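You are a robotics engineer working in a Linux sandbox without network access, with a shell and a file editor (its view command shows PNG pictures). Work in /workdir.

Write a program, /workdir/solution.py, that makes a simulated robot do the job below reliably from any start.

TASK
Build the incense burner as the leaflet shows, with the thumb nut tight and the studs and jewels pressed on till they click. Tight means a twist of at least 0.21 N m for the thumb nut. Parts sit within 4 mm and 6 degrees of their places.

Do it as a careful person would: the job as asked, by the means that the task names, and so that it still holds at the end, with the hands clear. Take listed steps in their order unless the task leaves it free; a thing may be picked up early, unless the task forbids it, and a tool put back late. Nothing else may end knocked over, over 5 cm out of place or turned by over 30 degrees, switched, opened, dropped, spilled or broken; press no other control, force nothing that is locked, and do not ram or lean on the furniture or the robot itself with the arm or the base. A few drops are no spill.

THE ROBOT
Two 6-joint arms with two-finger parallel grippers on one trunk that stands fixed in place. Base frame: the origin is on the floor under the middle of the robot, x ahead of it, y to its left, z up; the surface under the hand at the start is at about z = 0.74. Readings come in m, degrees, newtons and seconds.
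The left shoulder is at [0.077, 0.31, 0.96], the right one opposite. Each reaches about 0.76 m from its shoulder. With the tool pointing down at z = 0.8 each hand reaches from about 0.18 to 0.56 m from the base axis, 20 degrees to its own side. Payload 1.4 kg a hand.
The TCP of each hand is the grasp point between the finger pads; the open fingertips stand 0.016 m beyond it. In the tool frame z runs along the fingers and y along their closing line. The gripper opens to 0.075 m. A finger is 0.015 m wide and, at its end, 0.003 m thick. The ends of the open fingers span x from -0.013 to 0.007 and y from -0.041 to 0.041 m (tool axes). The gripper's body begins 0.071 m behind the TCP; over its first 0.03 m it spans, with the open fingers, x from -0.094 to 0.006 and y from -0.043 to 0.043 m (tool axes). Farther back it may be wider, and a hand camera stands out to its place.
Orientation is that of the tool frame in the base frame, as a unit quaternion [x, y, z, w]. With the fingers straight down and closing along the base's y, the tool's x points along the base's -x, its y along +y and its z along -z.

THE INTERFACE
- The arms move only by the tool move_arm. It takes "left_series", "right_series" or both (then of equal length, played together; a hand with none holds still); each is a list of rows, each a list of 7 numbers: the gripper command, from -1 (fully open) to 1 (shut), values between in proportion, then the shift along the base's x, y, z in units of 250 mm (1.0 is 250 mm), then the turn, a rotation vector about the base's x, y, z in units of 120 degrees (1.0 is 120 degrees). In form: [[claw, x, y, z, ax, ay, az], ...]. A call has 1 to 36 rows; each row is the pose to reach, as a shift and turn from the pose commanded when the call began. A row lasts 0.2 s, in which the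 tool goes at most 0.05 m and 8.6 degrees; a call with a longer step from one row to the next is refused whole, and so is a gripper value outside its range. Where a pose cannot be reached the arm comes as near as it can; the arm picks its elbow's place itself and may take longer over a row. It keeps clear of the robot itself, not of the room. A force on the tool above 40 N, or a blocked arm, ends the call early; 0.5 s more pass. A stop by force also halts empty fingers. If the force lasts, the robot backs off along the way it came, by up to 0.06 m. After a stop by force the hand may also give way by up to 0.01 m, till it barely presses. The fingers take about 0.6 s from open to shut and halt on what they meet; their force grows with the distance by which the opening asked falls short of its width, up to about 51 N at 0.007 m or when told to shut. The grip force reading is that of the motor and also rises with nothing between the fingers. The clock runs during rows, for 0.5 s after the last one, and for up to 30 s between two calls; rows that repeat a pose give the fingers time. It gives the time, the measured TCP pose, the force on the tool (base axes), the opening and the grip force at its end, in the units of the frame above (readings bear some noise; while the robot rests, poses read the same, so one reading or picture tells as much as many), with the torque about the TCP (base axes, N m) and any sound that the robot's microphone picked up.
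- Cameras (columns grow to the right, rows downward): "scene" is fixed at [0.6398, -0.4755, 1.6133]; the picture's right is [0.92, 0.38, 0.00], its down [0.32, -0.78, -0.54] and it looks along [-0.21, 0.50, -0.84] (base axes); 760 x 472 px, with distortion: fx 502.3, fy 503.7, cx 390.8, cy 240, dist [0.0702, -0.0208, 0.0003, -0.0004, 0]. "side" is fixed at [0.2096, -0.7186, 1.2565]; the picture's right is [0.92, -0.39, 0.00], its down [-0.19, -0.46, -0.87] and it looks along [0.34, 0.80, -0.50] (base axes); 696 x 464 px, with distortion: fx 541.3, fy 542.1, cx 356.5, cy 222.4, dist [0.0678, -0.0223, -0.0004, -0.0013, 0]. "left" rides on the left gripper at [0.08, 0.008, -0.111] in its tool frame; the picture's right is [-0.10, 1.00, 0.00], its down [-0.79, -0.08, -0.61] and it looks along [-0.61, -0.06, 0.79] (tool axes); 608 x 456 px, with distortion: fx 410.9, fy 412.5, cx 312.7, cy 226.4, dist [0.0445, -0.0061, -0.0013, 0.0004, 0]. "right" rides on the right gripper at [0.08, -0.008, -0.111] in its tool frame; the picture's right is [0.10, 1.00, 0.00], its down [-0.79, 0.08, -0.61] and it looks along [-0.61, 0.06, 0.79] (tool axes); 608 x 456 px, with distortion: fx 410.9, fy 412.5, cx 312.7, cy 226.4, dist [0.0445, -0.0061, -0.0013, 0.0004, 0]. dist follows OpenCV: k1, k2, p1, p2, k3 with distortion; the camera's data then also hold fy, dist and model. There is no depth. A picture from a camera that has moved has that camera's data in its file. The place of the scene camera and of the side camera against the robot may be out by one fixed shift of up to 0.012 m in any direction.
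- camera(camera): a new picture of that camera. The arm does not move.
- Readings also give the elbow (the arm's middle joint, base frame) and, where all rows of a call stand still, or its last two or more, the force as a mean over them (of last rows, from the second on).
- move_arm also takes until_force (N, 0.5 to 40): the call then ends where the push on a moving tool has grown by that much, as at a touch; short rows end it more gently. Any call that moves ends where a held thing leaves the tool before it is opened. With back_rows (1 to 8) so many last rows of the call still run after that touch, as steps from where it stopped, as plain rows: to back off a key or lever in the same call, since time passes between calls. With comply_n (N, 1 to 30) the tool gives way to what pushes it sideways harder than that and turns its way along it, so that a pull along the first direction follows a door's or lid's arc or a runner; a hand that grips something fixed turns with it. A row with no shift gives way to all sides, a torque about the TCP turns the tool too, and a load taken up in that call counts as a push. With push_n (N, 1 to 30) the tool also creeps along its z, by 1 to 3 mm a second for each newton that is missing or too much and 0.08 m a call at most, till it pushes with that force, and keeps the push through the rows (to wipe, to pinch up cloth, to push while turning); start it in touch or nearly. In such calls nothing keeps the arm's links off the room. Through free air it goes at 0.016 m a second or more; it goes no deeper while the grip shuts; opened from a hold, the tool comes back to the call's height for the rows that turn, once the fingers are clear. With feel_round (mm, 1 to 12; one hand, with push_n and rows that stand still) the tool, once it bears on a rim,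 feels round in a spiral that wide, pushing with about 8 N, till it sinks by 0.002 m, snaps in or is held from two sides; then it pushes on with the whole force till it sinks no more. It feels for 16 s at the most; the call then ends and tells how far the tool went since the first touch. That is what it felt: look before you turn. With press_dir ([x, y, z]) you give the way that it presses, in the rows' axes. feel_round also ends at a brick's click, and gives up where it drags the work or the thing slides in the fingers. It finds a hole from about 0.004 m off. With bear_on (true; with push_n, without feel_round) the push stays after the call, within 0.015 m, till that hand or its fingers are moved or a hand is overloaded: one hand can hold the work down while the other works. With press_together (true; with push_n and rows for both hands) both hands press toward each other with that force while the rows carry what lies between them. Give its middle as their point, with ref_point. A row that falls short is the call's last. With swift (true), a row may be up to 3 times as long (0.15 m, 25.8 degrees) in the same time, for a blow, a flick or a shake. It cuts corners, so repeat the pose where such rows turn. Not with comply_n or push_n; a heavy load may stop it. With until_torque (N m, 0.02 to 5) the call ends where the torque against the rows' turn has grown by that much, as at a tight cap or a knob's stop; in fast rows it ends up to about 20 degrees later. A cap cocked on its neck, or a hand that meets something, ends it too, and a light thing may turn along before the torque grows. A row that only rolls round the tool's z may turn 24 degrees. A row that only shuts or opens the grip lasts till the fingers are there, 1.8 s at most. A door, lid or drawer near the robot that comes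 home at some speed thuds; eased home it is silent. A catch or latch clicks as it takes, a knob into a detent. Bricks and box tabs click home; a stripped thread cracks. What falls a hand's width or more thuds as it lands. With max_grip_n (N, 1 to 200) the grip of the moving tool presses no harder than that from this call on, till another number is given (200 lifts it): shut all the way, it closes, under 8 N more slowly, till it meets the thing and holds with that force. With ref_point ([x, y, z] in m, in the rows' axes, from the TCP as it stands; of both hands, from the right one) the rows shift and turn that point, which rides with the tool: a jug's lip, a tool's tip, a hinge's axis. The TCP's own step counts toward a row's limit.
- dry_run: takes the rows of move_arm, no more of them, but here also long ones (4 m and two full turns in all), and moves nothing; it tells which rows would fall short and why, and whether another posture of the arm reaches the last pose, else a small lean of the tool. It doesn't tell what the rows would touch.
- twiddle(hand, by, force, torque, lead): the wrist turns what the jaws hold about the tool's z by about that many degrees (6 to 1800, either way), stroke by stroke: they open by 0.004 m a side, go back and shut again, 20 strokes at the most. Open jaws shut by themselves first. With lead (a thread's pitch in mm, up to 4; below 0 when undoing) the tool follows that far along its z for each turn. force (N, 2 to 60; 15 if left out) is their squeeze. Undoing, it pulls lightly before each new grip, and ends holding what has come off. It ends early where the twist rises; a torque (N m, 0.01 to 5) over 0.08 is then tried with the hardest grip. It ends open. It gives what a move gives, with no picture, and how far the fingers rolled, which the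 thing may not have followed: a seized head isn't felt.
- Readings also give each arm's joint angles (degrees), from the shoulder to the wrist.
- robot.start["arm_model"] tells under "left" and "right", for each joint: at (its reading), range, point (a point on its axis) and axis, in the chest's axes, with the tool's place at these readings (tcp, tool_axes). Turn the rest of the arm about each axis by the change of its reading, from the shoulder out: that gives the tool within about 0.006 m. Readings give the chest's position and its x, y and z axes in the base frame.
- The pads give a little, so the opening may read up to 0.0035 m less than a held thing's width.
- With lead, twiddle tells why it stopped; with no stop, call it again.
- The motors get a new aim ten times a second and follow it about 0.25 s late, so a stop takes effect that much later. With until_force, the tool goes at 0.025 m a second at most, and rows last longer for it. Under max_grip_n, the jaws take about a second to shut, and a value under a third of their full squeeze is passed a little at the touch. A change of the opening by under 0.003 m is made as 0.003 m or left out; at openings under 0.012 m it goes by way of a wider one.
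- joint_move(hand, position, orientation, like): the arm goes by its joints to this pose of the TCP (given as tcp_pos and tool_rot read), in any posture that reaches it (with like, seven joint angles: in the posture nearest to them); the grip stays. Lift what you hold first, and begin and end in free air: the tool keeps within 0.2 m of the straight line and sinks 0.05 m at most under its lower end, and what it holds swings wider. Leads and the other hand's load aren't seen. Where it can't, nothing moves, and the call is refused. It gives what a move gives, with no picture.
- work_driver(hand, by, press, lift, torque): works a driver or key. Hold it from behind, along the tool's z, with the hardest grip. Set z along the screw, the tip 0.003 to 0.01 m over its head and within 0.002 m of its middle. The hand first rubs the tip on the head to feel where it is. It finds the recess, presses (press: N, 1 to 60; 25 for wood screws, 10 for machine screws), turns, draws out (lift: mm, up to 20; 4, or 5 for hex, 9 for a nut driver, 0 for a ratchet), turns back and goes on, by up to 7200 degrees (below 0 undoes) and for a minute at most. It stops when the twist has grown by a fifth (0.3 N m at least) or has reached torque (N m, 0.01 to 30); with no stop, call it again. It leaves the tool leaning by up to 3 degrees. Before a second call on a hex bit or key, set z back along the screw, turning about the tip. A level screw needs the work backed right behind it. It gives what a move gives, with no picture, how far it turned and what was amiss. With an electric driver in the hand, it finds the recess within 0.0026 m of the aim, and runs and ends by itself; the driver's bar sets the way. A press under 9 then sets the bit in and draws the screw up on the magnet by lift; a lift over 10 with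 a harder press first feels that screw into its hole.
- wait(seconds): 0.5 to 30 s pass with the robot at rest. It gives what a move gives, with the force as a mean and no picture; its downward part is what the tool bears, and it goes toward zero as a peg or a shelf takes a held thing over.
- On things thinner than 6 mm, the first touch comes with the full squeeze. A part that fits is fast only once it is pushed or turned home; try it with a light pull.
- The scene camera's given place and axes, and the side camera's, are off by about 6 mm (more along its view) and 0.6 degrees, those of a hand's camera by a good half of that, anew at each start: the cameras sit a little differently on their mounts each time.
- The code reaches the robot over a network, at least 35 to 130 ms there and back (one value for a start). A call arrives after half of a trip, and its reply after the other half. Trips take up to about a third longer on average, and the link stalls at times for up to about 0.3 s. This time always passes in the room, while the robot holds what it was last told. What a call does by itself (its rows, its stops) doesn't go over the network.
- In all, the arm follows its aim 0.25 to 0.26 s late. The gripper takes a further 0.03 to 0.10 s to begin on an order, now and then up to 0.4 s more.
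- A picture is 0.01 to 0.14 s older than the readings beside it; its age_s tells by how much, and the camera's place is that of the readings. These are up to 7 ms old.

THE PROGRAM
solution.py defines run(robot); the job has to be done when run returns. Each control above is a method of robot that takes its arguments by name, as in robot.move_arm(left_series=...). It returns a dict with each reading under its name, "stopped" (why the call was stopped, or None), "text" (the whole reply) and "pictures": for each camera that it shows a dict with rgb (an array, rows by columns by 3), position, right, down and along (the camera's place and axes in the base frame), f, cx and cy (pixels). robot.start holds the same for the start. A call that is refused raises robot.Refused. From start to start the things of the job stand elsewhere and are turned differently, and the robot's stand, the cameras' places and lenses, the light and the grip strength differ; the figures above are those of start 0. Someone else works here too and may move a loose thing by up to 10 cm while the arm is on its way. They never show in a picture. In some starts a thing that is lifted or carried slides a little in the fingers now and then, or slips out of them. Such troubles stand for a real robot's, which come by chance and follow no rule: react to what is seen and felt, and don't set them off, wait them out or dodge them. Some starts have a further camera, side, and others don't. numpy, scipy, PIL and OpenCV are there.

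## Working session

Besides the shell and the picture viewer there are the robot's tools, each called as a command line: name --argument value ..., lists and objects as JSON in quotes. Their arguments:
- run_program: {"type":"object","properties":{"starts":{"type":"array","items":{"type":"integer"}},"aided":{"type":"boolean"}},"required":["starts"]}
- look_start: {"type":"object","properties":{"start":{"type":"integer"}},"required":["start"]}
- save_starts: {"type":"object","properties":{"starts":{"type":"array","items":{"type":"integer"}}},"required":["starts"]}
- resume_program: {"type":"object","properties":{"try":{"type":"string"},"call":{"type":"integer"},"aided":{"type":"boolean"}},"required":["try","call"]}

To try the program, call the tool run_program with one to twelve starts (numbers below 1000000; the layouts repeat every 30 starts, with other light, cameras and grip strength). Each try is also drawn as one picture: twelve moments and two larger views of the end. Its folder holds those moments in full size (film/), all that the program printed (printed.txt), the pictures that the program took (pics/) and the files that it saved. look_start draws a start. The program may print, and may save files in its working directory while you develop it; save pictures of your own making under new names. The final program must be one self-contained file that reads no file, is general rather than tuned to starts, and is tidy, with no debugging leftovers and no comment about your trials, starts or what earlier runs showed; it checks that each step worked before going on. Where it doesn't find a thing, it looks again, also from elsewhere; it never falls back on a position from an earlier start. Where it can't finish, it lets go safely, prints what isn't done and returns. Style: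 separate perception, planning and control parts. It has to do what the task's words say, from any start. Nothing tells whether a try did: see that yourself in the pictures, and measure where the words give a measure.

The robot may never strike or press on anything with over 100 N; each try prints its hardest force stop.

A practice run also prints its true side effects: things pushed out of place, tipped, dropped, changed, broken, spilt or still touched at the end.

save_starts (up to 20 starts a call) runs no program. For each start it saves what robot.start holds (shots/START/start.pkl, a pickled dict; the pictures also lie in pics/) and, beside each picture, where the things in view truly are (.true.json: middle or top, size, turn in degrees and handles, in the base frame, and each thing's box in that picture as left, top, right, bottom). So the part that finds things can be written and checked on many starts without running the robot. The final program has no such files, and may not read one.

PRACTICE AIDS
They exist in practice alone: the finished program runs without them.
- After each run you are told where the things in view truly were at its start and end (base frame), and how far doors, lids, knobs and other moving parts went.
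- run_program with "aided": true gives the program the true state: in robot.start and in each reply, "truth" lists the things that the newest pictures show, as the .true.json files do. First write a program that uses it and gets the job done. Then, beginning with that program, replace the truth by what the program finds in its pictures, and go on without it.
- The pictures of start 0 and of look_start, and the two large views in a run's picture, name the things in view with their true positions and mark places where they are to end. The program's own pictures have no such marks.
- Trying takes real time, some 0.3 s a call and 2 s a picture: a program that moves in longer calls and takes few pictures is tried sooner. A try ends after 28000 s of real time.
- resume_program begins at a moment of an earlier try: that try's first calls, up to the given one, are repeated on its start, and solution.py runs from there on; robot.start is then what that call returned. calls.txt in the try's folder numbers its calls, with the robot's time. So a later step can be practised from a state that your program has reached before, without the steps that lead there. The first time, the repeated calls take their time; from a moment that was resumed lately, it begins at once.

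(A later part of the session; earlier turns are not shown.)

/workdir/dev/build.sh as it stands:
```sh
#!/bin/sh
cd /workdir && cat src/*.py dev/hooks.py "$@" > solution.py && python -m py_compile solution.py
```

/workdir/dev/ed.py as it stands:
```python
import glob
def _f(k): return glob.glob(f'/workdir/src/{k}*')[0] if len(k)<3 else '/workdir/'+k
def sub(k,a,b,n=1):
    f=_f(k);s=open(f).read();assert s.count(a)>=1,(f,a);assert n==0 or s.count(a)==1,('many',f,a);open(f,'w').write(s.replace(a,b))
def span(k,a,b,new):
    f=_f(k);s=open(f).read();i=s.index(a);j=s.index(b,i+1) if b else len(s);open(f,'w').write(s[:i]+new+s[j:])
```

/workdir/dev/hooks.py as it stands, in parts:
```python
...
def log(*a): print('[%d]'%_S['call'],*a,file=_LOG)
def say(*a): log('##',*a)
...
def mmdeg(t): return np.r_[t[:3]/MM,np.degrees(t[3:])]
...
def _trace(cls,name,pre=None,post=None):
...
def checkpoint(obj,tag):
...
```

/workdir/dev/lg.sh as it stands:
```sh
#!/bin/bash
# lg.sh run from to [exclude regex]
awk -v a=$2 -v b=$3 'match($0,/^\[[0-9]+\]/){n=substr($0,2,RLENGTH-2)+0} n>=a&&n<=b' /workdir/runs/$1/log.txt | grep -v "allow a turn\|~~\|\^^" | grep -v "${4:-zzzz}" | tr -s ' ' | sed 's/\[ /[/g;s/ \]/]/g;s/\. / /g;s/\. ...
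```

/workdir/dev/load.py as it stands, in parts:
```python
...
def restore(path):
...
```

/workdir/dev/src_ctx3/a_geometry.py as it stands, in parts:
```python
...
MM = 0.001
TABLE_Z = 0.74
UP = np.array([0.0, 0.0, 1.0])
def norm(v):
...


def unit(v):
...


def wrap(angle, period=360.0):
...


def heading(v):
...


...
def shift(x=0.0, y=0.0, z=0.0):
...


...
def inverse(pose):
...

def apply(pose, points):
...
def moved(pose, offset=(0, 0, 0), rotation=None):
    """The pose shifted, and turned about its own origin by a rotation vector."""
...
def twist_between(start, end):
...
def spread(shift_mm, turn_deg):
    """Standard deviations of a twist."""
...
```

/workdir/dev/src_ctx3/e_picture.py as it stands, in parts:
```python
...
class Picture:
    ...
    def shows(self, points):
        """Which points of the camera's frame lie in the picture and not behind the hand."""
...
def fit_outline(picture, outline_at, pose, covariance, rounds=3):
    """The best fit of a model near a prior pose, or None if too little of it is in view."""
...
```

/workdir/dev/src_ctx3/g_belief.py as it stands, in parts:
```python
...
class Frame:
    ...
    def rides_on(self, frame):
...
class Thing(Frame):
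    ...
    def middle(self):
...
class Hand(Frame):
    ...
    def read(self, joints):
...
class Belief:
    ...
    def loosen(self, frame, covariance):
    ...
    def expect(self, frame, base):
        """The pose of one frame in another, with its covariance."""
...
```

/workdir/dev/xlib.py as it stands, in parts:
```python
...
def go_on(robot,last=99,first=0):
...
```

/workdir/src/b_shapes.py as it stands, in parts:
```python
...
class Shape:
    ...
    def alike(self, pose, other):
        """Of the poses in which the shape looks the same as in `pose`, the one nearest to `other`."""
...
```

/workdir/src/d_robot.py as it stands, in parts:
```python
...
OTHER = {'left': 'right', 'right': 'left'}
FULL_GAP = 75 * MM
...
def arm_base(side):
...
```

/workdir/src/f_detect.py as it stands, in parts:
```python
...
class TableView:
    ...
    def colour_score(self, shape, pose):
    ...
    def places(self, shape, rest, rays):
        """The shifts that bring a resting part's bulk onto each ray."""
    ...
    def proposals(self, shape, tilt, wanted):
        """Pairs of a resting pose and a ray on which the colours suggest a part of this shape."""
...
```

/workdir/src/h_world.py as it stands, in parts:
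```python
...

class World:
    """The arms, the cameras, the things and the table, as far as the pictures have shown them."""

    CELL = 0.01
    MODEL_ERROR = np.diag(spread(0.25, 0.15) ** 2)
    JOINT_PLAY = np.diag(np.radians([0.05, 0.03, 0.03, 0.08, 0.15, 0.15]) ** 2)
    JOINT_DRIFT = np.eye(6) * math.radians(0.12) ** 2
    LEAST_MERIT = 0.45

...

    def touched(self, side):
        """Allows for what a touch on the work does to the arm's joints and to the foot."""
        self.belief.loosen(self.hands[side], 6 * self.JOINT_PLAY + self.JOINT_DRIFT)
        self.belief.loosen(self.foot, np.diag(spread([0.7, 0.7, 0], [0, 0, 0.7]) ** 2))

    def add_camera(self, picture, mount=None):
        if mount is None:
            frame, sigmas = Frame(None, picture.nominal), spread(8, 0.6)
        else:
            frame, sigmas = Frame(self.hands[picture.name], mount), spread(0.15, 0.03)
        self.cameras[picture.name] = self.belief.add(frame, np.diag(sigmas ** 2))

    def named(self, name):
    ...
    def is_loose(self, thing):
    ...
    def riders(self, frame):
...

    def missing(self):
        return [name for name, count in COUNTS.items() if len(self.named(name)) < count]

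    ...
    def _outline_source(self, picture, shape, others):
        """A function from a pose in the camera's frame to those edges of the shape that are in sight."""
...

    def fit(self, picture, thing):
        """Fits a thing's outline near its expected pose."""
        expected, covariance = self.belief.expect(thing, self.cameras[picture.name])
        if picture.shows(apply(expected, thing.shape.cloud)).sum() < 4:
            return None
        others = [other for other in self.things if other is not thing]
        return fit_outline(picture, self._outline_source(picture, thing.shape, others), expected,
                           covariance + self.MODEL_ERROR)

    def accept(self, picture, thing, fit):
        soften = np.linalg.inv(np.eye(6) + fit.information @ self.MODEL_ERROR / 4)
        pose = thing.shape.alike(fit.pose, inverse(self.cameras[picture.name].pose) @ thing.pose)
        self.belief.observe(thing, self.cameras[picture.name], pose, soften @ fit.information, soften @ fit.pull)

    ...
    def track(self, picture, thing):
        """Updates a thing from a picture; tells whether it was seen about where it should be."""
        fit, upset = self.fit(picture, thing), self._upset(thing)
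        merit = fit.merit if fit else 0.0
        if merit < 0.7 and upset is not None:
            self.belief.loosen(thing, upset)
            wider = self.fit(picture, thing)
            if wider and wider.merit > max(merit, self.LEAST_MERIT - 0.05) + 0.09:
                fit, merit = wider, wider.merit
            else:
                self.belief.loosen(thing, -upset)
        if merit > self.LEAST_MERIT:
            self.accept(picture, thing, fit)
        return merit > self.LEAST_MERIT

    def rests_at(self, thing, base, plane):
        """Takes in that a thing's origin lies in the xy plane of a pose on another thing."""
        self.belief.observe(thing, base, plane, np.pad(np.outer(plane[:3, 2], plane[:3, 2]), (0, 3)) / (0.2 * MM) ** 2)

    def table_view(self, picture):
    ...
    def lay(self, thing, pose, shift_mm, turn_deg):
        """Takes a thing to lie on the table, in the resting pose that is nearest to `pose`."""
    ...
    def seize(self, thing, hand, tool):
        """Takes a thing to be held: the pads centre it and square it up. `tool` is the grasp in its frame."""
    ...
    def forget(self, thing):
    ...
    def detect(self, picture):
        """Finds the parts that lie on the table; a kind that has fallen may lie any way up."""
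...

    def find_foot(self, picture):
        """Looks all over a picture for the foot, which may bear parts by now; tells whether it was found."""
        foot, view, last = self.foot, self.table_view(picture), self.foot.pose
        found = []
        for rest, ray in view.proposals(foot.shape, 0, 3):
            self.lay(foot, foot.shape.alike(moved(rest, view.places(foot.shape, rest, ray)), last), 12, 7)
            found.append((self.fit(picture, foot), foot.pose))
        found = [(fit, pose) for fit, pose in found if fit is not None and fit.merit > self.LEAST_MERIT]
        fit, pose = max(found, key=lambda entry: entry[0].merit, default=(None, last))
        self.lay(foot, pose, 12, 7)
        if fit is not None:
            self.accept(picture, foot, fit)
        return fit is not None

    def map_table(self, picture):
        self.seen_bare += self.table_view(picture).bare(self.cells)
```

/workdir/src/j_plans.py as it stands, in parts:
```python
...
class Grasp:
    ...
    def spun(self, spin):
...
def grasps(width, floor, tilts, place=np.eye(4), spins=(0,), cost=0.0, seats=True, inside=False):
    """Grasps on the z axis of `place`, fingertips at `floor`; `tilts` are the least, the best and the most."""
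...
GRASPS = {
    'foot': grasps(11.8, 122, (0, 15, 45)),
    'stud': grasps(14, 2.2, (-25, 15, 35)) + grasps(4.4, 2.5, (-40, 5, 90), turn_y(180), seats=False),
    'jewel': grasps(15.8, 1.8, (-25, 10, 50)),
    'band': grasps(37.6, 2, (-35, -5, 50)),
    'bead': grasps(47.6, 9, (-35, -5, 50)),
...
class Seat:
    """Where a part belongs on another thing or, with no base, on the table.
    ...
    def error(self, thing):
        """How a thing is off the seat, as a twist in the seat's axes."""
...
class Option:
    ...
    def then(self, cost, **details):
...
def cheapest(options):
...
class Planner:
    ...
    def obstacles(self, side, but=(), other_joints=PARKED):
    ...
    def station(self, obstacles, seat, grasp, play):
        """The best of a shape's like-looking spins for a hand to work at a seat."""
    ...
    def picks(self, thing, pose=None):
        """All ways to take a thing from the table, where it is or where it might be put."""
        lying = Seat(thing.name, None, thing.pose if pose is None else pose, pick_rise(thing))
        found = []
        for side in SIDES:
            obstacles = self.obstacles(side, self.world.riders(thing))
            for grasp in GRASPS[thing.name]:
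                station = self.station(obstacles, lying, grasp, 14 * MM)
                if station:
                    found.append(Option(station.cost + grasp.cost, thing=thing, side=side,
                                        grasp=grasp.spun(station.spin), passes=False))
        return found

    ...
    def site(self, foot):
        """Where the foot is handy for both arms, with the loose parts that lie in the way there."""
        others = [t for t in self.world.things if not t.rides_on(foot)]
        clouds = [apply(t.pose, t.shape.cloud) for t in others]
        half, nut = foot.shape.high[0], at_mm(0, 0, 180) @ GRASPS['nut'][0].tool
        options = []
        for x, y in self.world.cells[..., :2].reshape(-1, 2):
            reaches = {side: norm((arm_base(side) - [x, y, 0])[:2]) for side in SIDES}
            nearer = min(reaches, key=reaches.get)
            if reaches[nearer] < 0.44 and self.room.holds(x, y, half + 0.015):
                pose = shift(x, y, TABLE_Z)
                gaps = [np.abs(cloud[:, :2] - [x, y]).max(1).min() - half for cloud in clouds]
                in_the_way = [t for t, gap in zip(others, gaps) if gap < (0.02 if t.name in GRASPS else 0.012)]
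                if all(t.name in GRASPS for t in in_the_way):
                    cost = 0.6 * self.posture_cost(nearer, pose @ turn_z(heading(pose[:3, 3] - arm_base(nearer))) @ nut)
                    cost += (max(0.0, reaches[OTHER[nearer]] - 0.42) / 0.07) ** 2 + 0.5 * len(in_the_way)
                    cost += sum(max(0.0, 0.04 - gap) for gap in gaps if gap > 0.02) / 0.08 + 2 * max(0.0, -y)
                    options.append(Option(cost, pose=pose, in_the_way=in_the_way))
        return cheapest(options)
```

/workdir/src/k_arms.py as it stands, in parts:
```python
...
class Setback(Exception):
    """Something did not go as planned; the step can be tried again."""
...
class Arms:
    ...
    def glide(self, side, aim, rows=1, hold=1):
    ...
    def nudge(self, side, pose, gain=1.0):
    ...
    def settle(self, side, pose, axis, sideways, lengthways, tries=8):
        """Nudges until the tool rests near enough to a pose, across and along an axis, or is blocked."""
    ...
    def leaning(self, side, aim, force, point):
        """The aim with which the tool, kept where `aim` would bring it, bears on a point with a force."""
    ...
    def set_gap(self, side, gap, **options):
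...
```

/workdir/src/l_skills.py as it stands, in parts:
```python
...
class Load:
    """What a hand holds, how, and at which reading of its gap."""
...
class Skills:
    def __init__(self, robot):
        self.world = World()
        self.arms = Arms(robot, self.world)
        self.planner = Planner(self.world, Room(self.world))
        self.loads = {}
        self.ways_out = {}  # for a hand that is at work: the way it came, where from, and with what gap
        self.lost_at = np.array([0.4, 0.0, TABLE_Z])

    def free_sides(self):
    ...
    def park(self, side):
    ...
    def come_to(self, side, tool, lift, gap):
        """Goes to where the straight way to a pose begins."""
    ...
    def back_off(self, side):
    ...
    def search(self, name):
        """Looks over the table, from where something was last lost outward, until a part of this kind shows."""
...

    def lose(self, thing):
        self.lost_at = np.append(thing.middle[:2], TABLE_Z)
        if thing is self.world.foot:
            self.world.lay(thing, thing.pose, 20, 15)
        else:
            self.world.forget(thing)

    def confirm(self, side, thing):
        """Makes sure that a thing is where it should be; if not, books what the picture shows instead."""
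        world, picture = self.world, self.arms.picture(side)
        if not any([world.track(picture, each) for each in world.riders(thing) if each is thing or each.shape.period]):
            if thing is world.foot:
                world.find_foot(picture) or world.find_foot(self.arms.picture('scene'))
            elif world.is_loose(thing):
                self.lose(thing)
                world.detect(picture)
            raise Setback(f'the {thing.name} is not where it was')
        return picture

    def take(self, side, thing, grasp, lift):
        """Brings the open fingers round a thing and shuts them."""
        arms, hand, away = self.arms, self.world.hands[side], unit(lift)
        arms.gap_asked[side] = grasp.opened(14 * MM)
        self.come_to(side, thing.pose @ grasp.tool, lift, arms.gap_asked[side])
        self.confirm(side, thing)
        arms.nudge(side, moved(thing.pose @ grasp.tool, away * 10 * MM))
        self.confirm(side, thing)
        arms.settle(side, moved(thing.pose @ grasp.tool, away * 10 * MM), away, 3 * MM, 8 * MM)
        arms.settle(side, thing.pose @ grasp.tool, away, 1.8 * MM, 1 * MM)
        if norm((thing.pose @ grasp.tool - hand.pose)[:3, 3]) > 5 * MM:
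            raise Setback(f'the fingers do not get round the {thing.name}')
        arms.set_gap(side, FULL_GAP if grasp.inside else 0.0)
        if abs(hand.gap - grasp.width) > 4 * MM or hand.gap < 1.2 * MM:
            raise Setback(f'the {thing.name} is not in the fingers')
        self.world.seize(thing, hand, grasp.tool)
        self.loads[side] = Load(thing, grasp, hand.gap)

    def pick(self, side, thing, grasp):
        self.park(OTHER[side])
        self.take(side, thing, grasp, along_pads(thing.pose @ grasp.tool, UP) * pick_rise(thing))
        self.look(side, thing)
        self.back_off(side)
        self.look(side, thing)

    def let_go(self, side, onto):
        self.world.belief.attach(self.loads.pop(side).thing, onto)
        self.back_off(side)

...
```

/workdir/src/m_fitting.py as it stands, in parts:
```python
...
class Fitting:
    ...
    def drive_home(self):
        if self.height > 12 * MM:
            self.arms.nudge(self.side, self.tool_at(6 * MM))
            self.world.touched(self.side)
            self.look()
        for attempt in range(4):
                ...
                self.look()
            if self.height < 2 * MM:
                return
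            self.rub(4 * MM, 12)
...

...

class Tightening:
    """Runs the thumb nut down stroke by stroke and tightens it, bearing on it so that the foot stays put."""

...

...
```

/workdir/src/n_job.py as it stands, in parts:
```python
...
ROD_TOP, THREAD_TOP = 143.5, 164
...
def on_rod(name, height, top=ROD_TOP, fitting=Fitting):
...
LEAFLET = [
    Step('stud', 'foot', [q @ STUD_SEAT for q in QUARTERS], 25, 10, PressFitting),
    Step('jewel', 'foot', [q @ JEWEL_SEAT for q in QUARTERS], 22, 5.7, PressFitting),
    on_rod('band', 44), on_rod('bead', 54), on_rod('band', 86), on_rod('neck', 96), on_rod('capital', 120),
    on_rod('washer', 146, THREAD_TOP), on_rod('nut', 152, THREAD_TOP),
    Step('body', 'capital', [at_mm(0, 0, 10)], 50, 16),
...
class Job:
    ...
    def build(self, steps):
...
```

```bash
cd /workdir && rm -rf dev/src_ctx4 && cp -r src dev/src_ctx4 && cd dev && cat > /tmp/p1.py <<'E'
from ed import *
# ---- world
span('h','    def touched(self','    def add_camera','''    def touched(self, side):
        """Allows for what a touch on the work does to the arm's joints, the foot and the square parts on it."""
        self.belief.loosen(self.hands[side], 6 * self.JOINT_PLAY + self.JOINT_DRIFT)
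        for thing in self.landmarks():
            self.belief.loosen(thing, sliding(0.7 if thing is self.foot else 0.25, 0.7))

''')
sub('h','''    def missing(self):''','''    def landmarks(self):
        """The foot, and those parts on it that show how it stands."""
        return [thing for thing in self.riders(self.foot) if thing.shape.period]

    def missing(self):''')
sub('h','''class World:''','''def sliding(shift_mm, turn_deg):
    """Covariance of a thing that may slide and turn on a level support."""
    return np.diag(spread([shift_mm, shift_mm, 0], [0, 0, turn_deg]) ** 2)


class World:''')
span('h','    def fit(self','    def accept','''    def fit(self, picture, thing, slack=0.0):
        """Fits a thing's outline near its expected pose; `slack` is a covariance that widens the search."""
        self.belief.loosen(thing, slack)
        expected, covariance = self.belief.expect(thing, self.cameras[picture.name])
        self.belief.loosen(thing, -slack)
        if picture.shows(apply(expected, thing.shape.cloud)).sum() < 4:
            return None
        others = [other for other in self.things if other is not thing]
        return fit_outline(picture, self._outline_source(picture, thing.shape, others), expected,
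                           covariance + self.MODEL_ERROR)

''')
span('h','''            self.belief.loosen(thing, upset)
            wider''','''        if merit > self.LEAST_MERIT:''','''            wider = self.fit(picture, thing, upset)
            if wider and wider.merit > max(merit, self.LEAST_MERIT - 0.05) + 0.09:
                fit, merit = wider, wider.merit
                self.belief.loosen(thing, upset)
''')
sub('h','''    def rests_at(''','''    def track_foot(self, picture):
        return any([self.track(picture, thing) for thing in self.landmarks()])

    def rests_at(''')
span('h','    def find_foot','    def map_table','''    def find_foot(self, picture):
        """Looks round its last place for the foot, which may bear parts by now; tells whether it was found."""
        foot, view, last = self.foot, self.table_view(picture), self.foot.pose
        found = []
        for rest, ray in view.proposals(foot.shape, 0, 3):
            foot.local = foot.shape.alike(moved(rest, view.places(foot.shape, rest, ray)), last)
            fit = self.fit(picture, foot, sliding(10, 7)) if norm((foot.pose - last)[:3, 3]) < 0.2 else None
            if fit and fit.merit > 0.55 and fit.count > 100 and view.colour_score(foot.shape, view.camera @ fit.pose) > 0.3:
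                found.append((fit, foot.pose))
        foot.local = last
        if found:
            fit, pose = max(found, key=lambda entry: entry[0].merit)
            self.lay(foot, pose, 12, 7)
            self.accept(picture, foot, fit)
        return bool(found)

''')
# ---- plans
sub('j',"others = [t for t in self.world.things if not t.rides_on(foot)]","others = list(filter(self.world.is_loose, self.world.things))")
sub('j',"'foot': grasps(11.8, 122, (0, 15, 45)),","'foot': grasps(11.8, 123, (0, 15, 45)) + grasps(5.8, 154, (0, 15, 45), cost=3.0),")
sub('j',"            obstacles = self.obstacles(side, self.world.riders(thing))\n            for grasp","            obstacles = self.obstacles(side, [thing])\n            for grasp")
# ---- skills
sub('l',"        self.lost_at = np.array([0.4, 0.0, TABLE_Z])\n","        self.lost_at, self.foot_astray = np.array([0.4, 0.0, TABLE_Z]), False\n")
span('l','    def lose(self','    def pick(self','''    def lose(self, thing):
        self.lost_at = np.append(thing.middle[:2], TABLE_Z)
        if thing is self.world.foot:
            self.world.lay(thing, thing.pose, 5, 5)
            self.foot_astray = True
        else:
            for each in self.world.riders(thing):
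                self.world.forget(each)

    def find_foot(self):
        for side in SIDES:
            self.park(side)
        if not any(self.world.find_foot(self.arms.picture(name)) for name in self.world.cameras if name not in SIDES):
            side = self.view(self.world.foot.middle)
            if side is None or not self.world.find_foot(self.arms.picture(side)):
                raise Setback('the foot is not to be seen')
        self.foot_astray = False

    def confirm(self, side, thing):
        """Makes sure that a thing is where it should be; if not, books what the pictures show instead."""
        world, picture = self.world, self.arms.picture(side)
        if thing is world.foot:
            overview = None if world.track_foot(picture) else self.arms.picture('scene')
            if overview is None or world.track_foot(overview):
                return picture
            self.foot_astray = not world.find_foot(overview)
        elif world.track(picture, thing):
            return picture
        elif world.is_loose(thing):
            self.lose(thing)
            world.detect(picture)
        raise Setback(f'the {thing.name} is not where it was')

    def close_on(self, side, thing, grasp, lift):
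        """Brings the open fingers round a thing and shuts them."""
        arms, hand, away = self.arms, self.world.hands[side], unit(lift)
        arms.gap_asked[side] = grasp.opened(14 * MM)
        self.come_to(side, thing.pose @ grasp.tool, lift, arms.gap_asked[side])
        self.confirm(side, thing)
        arms.nudge(side, moved(thing.pose @ grasp.tool, away * 10 * MM))
        self.confirm(side, thing)
        arms.settle(side, moved(thing.pose @ grasp.tool, away * 10 * MM), away, 3 * MM, 8 * MM)
        arms.settle(side, thing.pose @ grasp.tool, away, 1.8 * MM, 1 * MM)
        if norm((thing.pose @ grasp.tool - hand.pose)[:3, 3]) > 5 * MM:
            raise Setback(f'the fingers do not get round the {thing.name}')
        arms.set_gap(side, FULL_GAP if grasp.inside else 0.0)
        if abs(hand.gap - grasp.width) > 4 * MM or hand.gap < 1.2 * MM:
            raise Setback(f'the {thing.name} is not in the fingers')

    def take(self, side, thing, grasp, lift):
        hand = self.world.hands[side]
        self.close_on(side, thing, grasp, lift)
        self.world.seize(thing, hand, grasp.tool)
        self.loads[side] = Load(thing, grasp, hand.gap)

''')
sub('l','''            self.back_off(side)


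''','''            self.back_off(side)
        if self.foot_astray:
            self.find_foot()


''')
# ---- fitting
sub('m','''            if self.height < 2 * MM:
                return''','''            if self.height < (2.5 + attempt) * MM:
                return''')
span('m','class Tightening:',None,'''class Twisting:
    """Turns a part that sits on the rod, bearing on it so that the foot does not turn along."""

    FIRM_PUSH = 22.0

    def __init__(self, skills, thing, seat):
        self.skills, self.world, self.arms, self.thing, self.seat = skills, skills.world, skills.arms, thing, seat
        planner = skills.planner
        self.station = cheapest(
            planner.station(planner.obstacles(side, [thing]), seat, grasp, 10 * MM).then(grasp.cost, side=side, grasp=grasp)
            for side in SIDES for grasp in GRASPS[thing.name] if grasp.seats)
        if not self.station:
            raise Setback(f'no hand reaches the {thing.name}')
        self.side, self.grasp = self.station.side, self.station.grasp
        self.hand = self.world.hands[self.side]
        skills.park(OTHER[self.side])

    def bear(self, force):
        self.arms.glide(self.side, self.arms.leaning(self.side, self.arms.aim[self.side], -UP * force, self.thing.middle), 3, 2)

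    def turn(self, angle, **options):
        self.arms.turn(self.side, self.seat.pose, angle, **options)

    def look(self):
        self.world.touched(self.side)
        for thing in self.world.landmarks():
            self.world.belief.loosen(thing, sliding(0, 2.5))
        return self.skills.confirm(self.side, self.world.foot)


class Tightening(Twisting):
    """Runs the thumb nut down stroke by stroke, and tightens it."""

    HALF_STROKE = 90
    STROKES = 22
    TOUCHING_TWIST, FINAL_TWIST = 0.12, 0.44
    LIGHT_PUSH = 6.0

    @property
    def twist(self):
        return self.arms.reply[f'{self.side}_wrist_torque'][2]

    def grip(self):
        """Winds the open hand back and takes hold of the nut."""
        nut = self.thing
        self.turn(self.HALF_STROKE + self.hand.joints[5])
        self.world.belief.loosen(nut, np.diag(spread([0, 0, 0.6], 0) ** 2))
        self.world.track(self.look(), nut)
        upright = self.seat.pose @ shift(z=self.seat.error(nut)[2])
        tool = nut.shape.alike(upright, self.hand.pose @ inverse(self.grasp.tool)) @ self.grasp.tool
        self.arms.settle(self.side, tool, UP, 1.5 * MM, 1.8 * MM)
        self.arms.set_gap(self.side, 0.0)
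        if abs(self.hand.gap - self.grasp.width) > 4 * MM:
            raise Setback('the nut is not in the fingers')

    def quick_stroke(self):
        """Tells whether the nut has met the washer."""
        self.bear(self.LIGHT_PUSH)
        try:
            self.turn(-2 * self.HALF_STROKE, until_torque=self.TOUCHING_TWIST)
        except Setback:
            return True
        self.bear(-self.LIGHT_PUSH)
        return False

    def firm_stroke(self):
        """Turns on in small steps; tells whether the twist has come up to the final one."""
        self.bear(self.FIRM_PUSH)
        turned = 0.0
        while self.twist < self.FINAL_TWIST and turned < 2 * self.HALF_STROKE:
            step = 3.5 if self.twist > 0.18 else 6.5
            self.turn(-step)
            turned += step
        tight = self.twist >= self.FINAL_TWIST
        self.turn(5)
        self.bear(-self.FIRM_PUSH)
        return tight

    def run(self):
        arms, side, opened = self.arms, self.side, self.grasp.opened(12 * MM)
        arms.gap_asked[side] = opened
        self.skills.come_to(side, self.station.tool, self.station.lift, opened)
        stages = [self.quick_stroke, self.firm_stroke]
        for _ in range(self.STROKES):
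            self.grip()
            if stages[0]():
                del stages[0]
            arms.set_gap(side, opened)
            if not stages:
                self.skills.back_off(side)
                return
        raise Setback('the nut does not get tight')


class Squaring(Twisting):
    """Turns the capital, which the nut drags round within its play, back into line with the foot."""

    NEAR_ENOUGH = 1.5

    @property
    def askew(self):
        return math.degrees(self.seat.error(self.thing)[5])

    def run(self):
        spin = self.thing.shape.alike(np.eye(4), inverse(self.thing.pose) @ self.seat.pose @ self.station.spin)
        self.look()
        self.skills.close_on(self.side, self.thing, self.grasp.spun(spin), self.station.lift)
        self.bear(self.FIRM_PUSH)
        self.look()
        step = 0.0
        for _ in range(8):
            if abs(self.askew) > self.NEAR_ENOUGH:
                step = -math.copysign(3, self.askew)
                self.turn(step)
                self.look()
        self.turn(-step)
        self.bear(-self.FIRM_PUSH)
        self.skills.back_off(self.side)
        self.look()


''')
# ---- job
sub('n',"on_rod('nut', 152, THREAD_TOP),","on_rod('nut', 152, THREAD_TOP, ScrewFitting),")
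E
python /tmp/p1.py && cat > x6.py <<'E'
def _tq(s,side,ax,ang,**k): log('      turn %.0f'%ang,'torque',s.reply[side+'_wrist_torque'][2],'F',s.reply[side+'_force'],'roll %.0f'%s.world.hands[side].joints[5])
_trace(Arms,'turn',None,_tq)
_trace(Twisting,'look',None,lambda s:say('foot %.1f cap %.1f'%(heading(s.world.foot.pose[:3,0]),wrap(heading(s.world.named('capital')[0].local[:3,0]),90)),s.thing.name,mmdeg(s.seat.error(s.thing))))
def experiment(robot):
    job=go_on(robot,9);w=job.world
    def seat(i): st=LEAFLET[i];return Seat(st.name,w.named(st.base)[0],st.places[0],st.rise,st.gate)
    nut,cap=w.named('nut')[0],w.named('capital')[0]
    w.belief.loosen(nut,np.diag(spread([0,0,4],0)**2))
    Tightening(job.skills,nut,seat(8)).run()
    checkpoint((job,9,[seat(9)]),'tight')
    Squaring(job.skills,cap,seat(6)).run()
    checkpoint((job,9,[seat(9)]),'squared')
    Tightening(job.skills,nut,seat(8)).run()
    Squaring(job.skills,cap,seat(6)).run()
    job.MOVES_PER_PART=4
    job.build(LEAFLET[9:])
E
cd .. && dev/build.sh dev/xlib.py dev/x6.py; ls runs/014_start44/cp
```

```text
0025_band_t49.0.pkl
0105_bead_t152.5.pkl
0130_band_t184.1.pkl
0157_neck_t219.3.pkl
0187_capital_t257.5.pkl
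0211_washer_t287.4.pkl
0238_nut_t320.0.pklTraceback (most recent call last):
  File "/tmp/p1.py", line 1, in <module>
    from ed import *
ModuleNotFoundError: No module named 'ed'
cat: dev/x6.py: No such file or directory
```

```bash
cd /workdir/dev && PYTHONPATH=. python /tmp/p1.py && cat > x6.py <<'E'
Skills.foot_astray=False
def _tq(s,side,ax,ang,**k): log('      turn %.0f'%ang,'torque',s.reply[side+'_wrist_torque'][2],'F',s.reply[side+'_force'],'roll %.0f'%s.world.hands[side].joints[5])
_trace(Arms,'turn',None,_tq)
_trace(Twisting,'look',None,lambda s:say('foot %.1f cap %.1f'%(heading(s.world.foot.pose[:3,0]),wrap(heading(s.world.named('capital')[0].local[:3,0]),90)),s.thing.name,mmdeg(s.seat.error(s.thing))))
def experiment(robot):
    job=go_on(robot,9);w=job.world
    def seat(i): st=LEAFLET[i];return Seat(st.name,w.named(st.base)[0],st.places[0],st.rise,st.gate)
    nut,cap=w.named('nut')[0],w.named('capital')[0]
    w.belief.loosen(nut,np.diag(spread([0,0,4],0)**2))
    Tightening(job.skills,nut,seat(8)).run()
    checkpoint((job,9,[seat(9)]),'tight')
    Squaring(job.skills,cap,seat(6)).run()
    checkpoint((job,9,[seat(9)]),'squared')
    Tightening(job.skills,nut,seat(8)).run()
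    Squaring(job.skills,cap,seat(6)).run()
    job.MOVES_PER_PART=4
    job.build(LEAFLET[9:])
E
cd .. && dev/build.sh dev/xlib.py dev/x6.py
```

```text
(no output)
```

resume_program --try "014_start44" --call 238

```text
start 44: the program ran to its end; ended at 680 s after 196 calls; force stops 0; side effects: none; picture: runs/019_start44/film.png
truly, at the start (base frame, m): burner foot middle [0.5, 0.068, 0.822], turned -90.0 degrees; brass band middle [0.549, 0.289, 0.745], turned -155.0 degrees; turned bead middle [0.319, 0.404, 0.756], turned 169.0 degrees; brass band middle [0.417, 0.266, 0.745], turned 1.0 degrees; flared neck middle [0.359, 0.162, 0.752], turned 53.0 degrees; square capital middle [0.499, 0.47, 0.753], turned 12.0 degrees; thick washer middle [0.489, 0.205, 0.743], turned -5.0 degrees; burner body middle [0.608, -0.087, 0.79], turned -84.0 degrees; brass liner middle [0.503, -0.324, 0.758], turned 79.0 degrees; iron grate middle [0.636, -0.22, 0.75], turned -148.0 degrees; pierced lid middle [0.488, -0.092, 0.766], turned -95.0 degrees; thumb nut middle [0.518, 0.378, 0.747], turned 53.0 degrees; brass corner stud middle [0.469, -0.209, 0.749], turned -178.0 degrees; red jewel middle [0.388, -0.015, 0.746], turned -27.0 degrees; brass corner stud middle [0.653, 0.092, 0.749], turned 51.0 degrees; red jewel middle [0.606, 0.073, 0.746], turned -5.0 degrees
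truly, at the end (base frame, m): burner foot middle [0.314, 0.138, 0.822], turned -90.0 degrees; square capital middle [0.314, 0.138, 0.872], turned -6.0 degrees; thick washer middle [0.314, 0.138, 0.888], turned -54.0 degrees; burner body middle [0.608, -0.087, 0.79], turned -84.0 degrees; brass liner middle [0.503, -0.324, 0.758], turned 79.0 degrees; iron grate middle [0.636, -0.22, 0.75], turned -148.0 degrees; pierced lid middle [0.488, -0.092, 0.766], turned -95.0 degrees; thumb nut middle [0.314, 0.138, 0.899], turned -48.0 degrees; brass corner stud middle [0.469, -0.209, 0.749], turned -178.0 degrees; red jewel middle [0.388, -0.015, 0.746], turned -27.0 degrees; brass corner stud middle [0.653, 0.092, 0.749], turned 51.0 degrees; red jewel middle [0.606, 0.073, 0.746], turned -5.0 degrees; brass corner stud middle [0.528, -0.174, 0.749], turned -38.0 degrees; red jewel middle [0.312, -0.029, 0.746], turned -13.0 degrees; brass corner stud middle [0.303, -0.159, 0.749], turned -36.0 degrees; red jewel middle [0.402, -0.279, 0.746], turned 161.0 degrees
crashed
```

```bash
cd /workdir; N=28 W=130 dev/lg.sh 019_start44 238 285 "  fit\|lean\|nudge"; echo ...; N=75 W=130 dev/lg.sh 019_start44 375 999 "  fit\|lean\|nudge\|turn -[46] "
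```

```text
[238] resumed /workdir/runs/014_start44/cp/0238_nut_t320.0.pkl
[238] ## move nut left cost 0.1 tilt 0 [518 385 741] to [329 91 892] 
[246] gap l 0.0 -> 25.8 57.3
[250] ## fit nut left cost 0.2 tilt -2 [-38 29 83 69 -0 -4]
[252] look nut AT [-0.1 -4.4 18.7 -0.5 0.5 -0] F [1.6, -0.7, 0.1]
[253] turn 90 torque -0.02 F [0.0, -0.5, -0.2] roll -85
[254] look nut AT [1.9 0.6 20.5 0 -0.7 -0] F [0.0, -0.5, -0.2]
[255] hover nut AT [-0.6 5.1 4 -0 -0.2 0] F [-1.1, -0.4, 0.5]
[256] sink nut AT [0.4 4.7 -3.4 -0.4 -0.6 0] F [0.9, 0.4, 2.9]
[257] look nut AT [0.2 4.5 -2.4 -0.3 -0.4 0] F [0.9, 0.4, 2.9]
[257] bears_on_gate nut AT [-0.5 3.5 -0 -0.3 -0.4 -0] F [0.9, 0.4, 2.9]
[258] sink nut AT [-1.3 4.3 6.5 -0.1 0 -0] F [-0.5, -0.1, -1.8]
[260] hover nut AT [0.9 0.3 5.7 0 0.2 -0] F [1.2, -0.6, -0.6]
[261] look nut AT [1.5 0.9 5.3 -0.2 0.2 0] F [1.2, -0.6, -0.6]
[262] hover nut AT [0 -0.5 4.1 0 0.3 0] F [0.2, 0.3, -1.0]
[263] sink nut AT [-0.9 -0.8 -4.4 -0.1 -0.1 0] F [-0.8, 0.2, 0.5]
[264] sink nut AT [-0.4 -0.1 -7.3 -0.1 -0.2 -0] F [1.0, 0.2, 6.2]
[265] look nut AT [-0.2 -0 -6.6 -0 -0.1 0] F [1.0, 0.2, 6.2]
[267] turn -180 torque 0.03 F [-0.4, -0.4, 4.4] roll 77
[268] sink nut AT [-0.2 -0.1 -6.2 0.3 0.7 0] F [0.0, 1.4, 0.0]
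[269] gap l 36.4 -> 36.9 0.2
[271] ## DONE nut [-2.2 -2.9 0.1 0.2 -0.1 -0] cpu 3
[274] turn 87 torque 0.0 F [1.3, 0.3, -0.6] roll -84
[275] ## foot 0.4 cap -0.2 nut [-2.2 -2.9 0.1 0.1 -0.1 0]
[278] gap l 0.0 -> 25.8 58.1
[281] turn -180 torque 0.04 F [0.0, -1.9, 7.1] roll 83
[283] gap l 40.4 -> 40.7 0.0
[285] turn 173 torque 0.01 F [-0.4, -0.3, -0.9] roll -76
...
[375] turn 180 torque -0.02 F [0.2, 0.3, -1.2] roll -77
[376] ## foot 0.3 cap 0.0 nut [-1.3 -2.2 3.3 0.2 -0.2 -0]
[378] gap l 0.0 -> 25.8 58.5
[381] turn -180 torque 0.13 F [0.5, -2.1, 6.0] roll 89
[383] gap l 40.4 -> 40.7 0.0
[385] turn 180 torque -0.01 F [1.0, -0.5, 0.0] roll -77
[386] ## foot 0.0 cap -4.5 nut [-1.3 -2.2 2.8 0.2 -0.2 0]
[388] gap l 0.0 -> 25.8 58.4
[390] TEXT move_arm stopped in row 3 (left hand): the torque grew by the amount asked; the commanded pose is now the measured one 
[390] ## SETBACK the left arm was stopped (stopped in row 3 (left hand): the torque grew by the amount asked; the commanded pose i
[391] gap l 40.4 -> 39.9 0.0
[392] turn 18 torque 0.02 F [3.8, -2.5, 0.1] roll -90
[393] ## foot 0.9 cap -4.8 nut [-1.3 -2.2 2.1 0.2 -0.2 0]
[394] gap l 0.0 -> 27.7 57.9
[429] turn 5 torque -0.01 F [-1.8, -5.1, 22.3] roll 34
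[431] gap l 40.4 -> 40.7 0.1
[434] ## SETBACK the foot is not where it was
[434] Traceback (most recent call last):
 File "solution.py", line 2630, in run
 try: experiment(_Robot(robot))
 File "solution.py", line 2664, in experiment
 Squaring(job.skills,cap,seat(6)).run()
 File "solution.py", line 2367, in run
 self.look()
 File "solution.py", line 2563, in <lambda>
 old=getattr(cls,name);setattr(cls,name,lambda s,*a,**k:f(old,s,*a,**k))
 File "solution.py", line 2581, in _
 r=old(s,*a,**k)
 File "solution.py", line 2289, in look
 return self.skills.confirm(self.side, self.world.foot)
 File "solution.py", line 2053, in confirm
 raise Setback(f'the {thing.name} is not where it was')
<run_path>.Setback: the foot is not where it was

[434] cpu 8
```

```bash
cd /workdir && N=30 W=130 dev/lg.sh 019_start44 422 434 "lean\|File\|Traceb" | head -24; python dev/v.py 2 019s44:433,434
```

```text
[422] turn -4 torque 0.28 F [-0.1, -5.8, 22.7] roll 17
[423] turn -4 torque 0.29 F [-1.0, -4.4, 21.3] roll 20
[424] turn -4 torque 0.27 F [-2.1, -5.5, 22.0] roll 23
[425] turn -4 torque 0.31 F [-0.8, -5.9, 22.4] roll 27
[426] turn -4 torque 0.3 F [-1.3, -5.9, 22.4] roll 30
[427] turn -4 torque 0.29 F [-3.4, -6.5, 22.0] roll 33
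[428] turn -4 torque 0.56 F [-1.7, -6.0, 22.9] roll 35
[429] turn 5 torque -0.01 F [-1.8, -5.1, 22.3] roll 34
[431] gap l 40.4 -> 40.7 0.1
[432] nudge l [-0 -0 -24.8] -> [-1.2 2.6 -3.4 0.9 0.8 0.1] F [0.9, -1.8, -0.8]
[433] fit left foot n150 sup 0.34 surprise 2.5 [0.7 1 1.8 0.2 -0.5 -6.6]
[433] fit left foot n150 sup 0.34 surprise 1.6 [0.7 1 2.4 -0 -0.8 -6.6]
[433] fit left capital n105 sup 0.29 surprise 1.6 [-1.3 -3.7 -2.3 -0.1 0.4 -2.8]
[434] fit scene foot n255 sup 0.29 surprise 5.1 [-15.3 -0 0.1 -0 0 -0.4]
[434] fit scene foot n258 sup 0.38 surprise 4.5 [-15.5 21 0.1 -0 0 -0.6]
[434] fit scene capital n206 sup 0.20 surprise 1.6 [0.7 4.4 0.2 -0 0 -2.1]
[434] fit scene foot n251 sup 0.50 surprise 0.7 [-6 4.7 -0 -0 0 0.4]
[434] ## SETBACK the foot is not where it was
 try: experiment(_Robot(robot))
 Squaring(job.skills,cap,seat(6)).run()
 self.look()
 old=getattr(cls,name);setattr(cls,name,lambda s,*a,**k:f(old,s,*a,**k))
 r=old(s,*a,**k)
 return self.skills.confirm(self.side, self.world.foot)
```

View /workdir/dev/v.png

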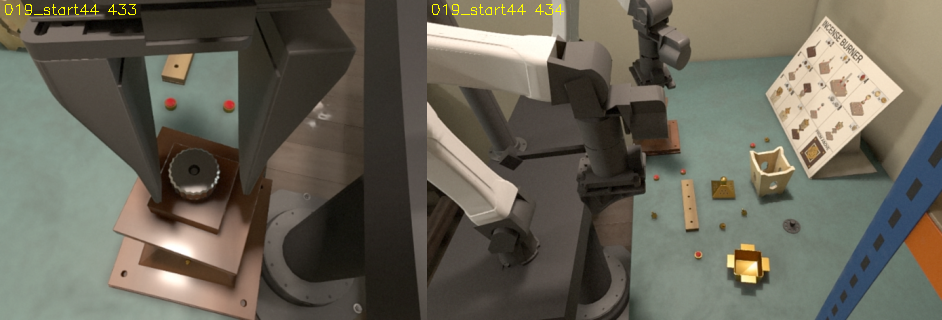

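```bash
cd /workdir && cat > dev/t12.py <<'E'
exec(open('/workdir/dev/load.py').read())
for f in sorted(glob.glob('/workdir/runs/%s/cp/*'%sys.argv[1])):
    job=restore(f)[0];w=job.world
    print(f.split('/')[-1],'foot',(w.foot.pose[:3,3]/MM).round(1),'scene',(w.cameras['scene'].pose[:3,3]/MM).round())
    for s,h in w.hands.items():
        t=twist_between(shift(*arm_base(s)),h.parent.local);print('    ',s,(t[:3]/MM).round(1),np.degrees(t[3:]).round(1),h.offsets.round(1))
E
python dev/t12.py 014_start44; python dev/t12.py 019_start44; N=30 W=130 dev/lg.sh 019_start44 238 253 "lean"
```

```text
0025_band_t49.0.pkl foot [498.1  67.3 739.8] scene [ 355. -690. 1441.]
     left [ 2.8  3.7 -1.6] [ 0.1 -0.8  0.3] [ 0.1 -0.1  0.2  0.8 -0.8 -4.1]
     right [-2.  -2.5  2.8] [-0.1 -0.4 -0.3] [-0.1  0.  -0.1  0.2  1.1 -0.5]
0105_bead_t152.5.pkl foot [329.1  89.8 740. ] scene [ 357. -689. 1441.]
     left [ 4.2  4.1 -1.5] [ 0.1 -0.9  0.3] [ 0.2 -0.   0.3  0.8 -1.  -4.1]
     right [-0.4 -0.7 -0.4] [-0.1 -0.4 -0.3] [-0.2  0.3 -0.5  0.5  1.  -0.6]
0130_band_t184.1.pkl foot [330.1  89.9 740. ] scene [ 357. -689. 1441.]
     left [ 5.9  4.6 -0.8] [-0.1 -0.9  0.3] [-0.2  0.1  0.2  0.6 -0.6 -4.1]
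     right [-0.4 -0.8 -0.3] [-0.1 -0.4 -0.3] [-0.1  0.3 -0.5  0.5  1.  -0.6]
0157_neck_t219.3.pkl foot [329.8  90.4 740. ] scene [ 357. -689. 1441.]
     left [ 6.3  4.8 -0.2] [-0.1 -0.9  0.2] [-0.3  0.2  0.5  0.6 -0.8 -3.9]
     right [-0.4 -0.8 -0.3] [-0.1 -0.4 -0.3] [-0.1  0.3 -0.5  0.5  1.  -0.6]
0187_capital_t257.5.pkl foot [329.2  91.4 740. ] scene [ 357. -689. 1441.]
     left [5.9 5.  0.3] [-0.1 -1.   0.2] [-0.1  0.1  0.6  0.6 -0.9 -3.8]
     right [-0.4 -0.8 -0.3] [-0.1 -0.4 -0.3] [-0.1  0.3 -0.5  0.5  1.  -0.6]
0211_washer_t287.4.pkl foot [328.9  91.  739.9] scene [ 357. -688. 1441.]
     left [ 4.7  3.3 -0.8] [-0.  -0.9  0.3] [ 0.1 -0.3  0.8  0.6 -1.  -4. ]
     right [-0.4 -0.4 -0.4] [-0.1 -0.4 -0.3] [-0.2  0.3 -0.5  0.5  1.  -0.6]
0238_nut_t320.0.pkl foot [328.4  91.  740. ] scene [ 357. -688. 1441.]
     left [ 4.6  4.2 -1.4] [-0.  -0.9  0.3] [ 0.1 -0.4  1.   0.4 -1.  -4.2]
     right [-0.4 -0.4 -0.3] [-0.1 -0.4 -0.3] [-0.2  0.3 -0.5  0.5  1.  -0.6]
0238_nut_t0.0.pkl foot [328.4  91.  740. ] scene [ 357. -688. 1441.]
     left [ 4.6  4.2 -1.4] [-0.  -0.9  0.3] [ 0.1 -0.4  1.   0.4 -1.  -4.2]
     right [-0.4 -0.4 -0.3] [-0.1 -0.4 -0.3] [-0.2  0.3 -0.5  0.5  1.  -0.6]
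0432_tight_t679.6.pkl foot [328.9  93.  740. ] scene [ 357. -688. 1441.]
     left [ 4.   0.7 -0.6] [ 0.  -0.9  0.3] [ 0.   0.2  0.1  0.7 -0.4 -4.1]
     right [-0.4 -0.4 -0.3] [-0.1 -0.4 -0.3] [-0.2  0.3 -0.5  0.5  1.  -0.6]
[238] resumed /workdir/runs/014_start44/cp/0238_nut_t320.0.pkl
[238] ## move nut left cost 0.1 tilt 0 [518 385 741] to [329 91 892] 
[240] fit left nut n178 sup 0.59 surprise 2.6 [3.4 -5.2 -0.3 -0.2 -0.1 -0]
[240] fit left nut n178 sup 0.59 surprise 1.2 [3.6 -5.1 -0.6 -0.1 0 0]
[241] nudge l [-4.5 2.5 30.3] -> [0.5 1.3 -0.1 0 -0.3 0.3] F [2.3, 0.6, 0.2]
[242] fit left nut n179 sup 0.60 surprise 1.5 [0.7 -0.3 0.8 -0.1 -0.1 0]
[242] fit left nut n179 sup 0.60 surprise 0.6 [0.9 -0.2 0.5 -0 -0.1 0]
[243] nudge l [-0.2 1.5 9.1] -> [0.3 1.2 1.2 -0 -0.1 0.4] F [-1.1, -0.2, 0.9]
[244] nudge l [0.3 1.2 1.2] -> [0.4 1 1.1 0.1 0.2 0] F [-2.7, -0.9, 0.5]
[245] nudge l [0.4 1 1.1] -> [0.5 1 1 0.1 0.1 0] F [1.4, 1.2, 2.5]
[246] gap l 0.0 -> 25.8 57.3
[247] fit left nut n138 sup 0.59 surprise 3.3 [-1.5 -1.1 1.6 0.8 -1.7 0]
[247] fit left nut n137 sup 0.63 surprise 1.9 [-3.1 -2 4.4 0.5 -0.8 0]
[248] nudge l [-0 0 -35.3] -> [-1.9 -1 -11 -0 0.7 0] F [2.5, 0.6, -0.4]
[249] nudge l [-0 0 -11] -> [-0.4 -0.4 0.4 0 0 0] F [0.6, -0.2, -1.0]
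[250] fit left nut n137 sup 0.55 surprise 1.5 [-0.4 -0.3 0.8 -0 0 -0]
[250] fit left nut n137 sup 0.58 surprise 1.4 [-1.9 -1.4 3.6 -1.2 0.7 -0]
[250] ## fit nut left cost 0.2 tilt -2 [-38 29 83 69 -0 -4]
[252] fit left foot n89 sup 0.81 surprise 2.0 [3.4 2.6 -1.2 0.3 -0.1 0]
[252] fit left capital n121 sup 0.75 surprise 2.4 [-0.8 -0.1 -0.2 0.1 -0.2 -0]
[252] fit left nut n137 sup 0.60 surprise 1.4 [-0.4 0.2 0.7 0.2 0.2 -0]
[252] fit left nut n138 sup 0.62 surprise 1.3 [-1.9 1.2 3.3 0.9 1.3 -0]
[252] look nut AT [-0.1 -4.4 18.7 -0.5 0.5 -0] F [1.6, -0.7, 0.1]
[253] turn 90 torque -0.02 F [0.0, -0.5, -0.2] roll -85
```

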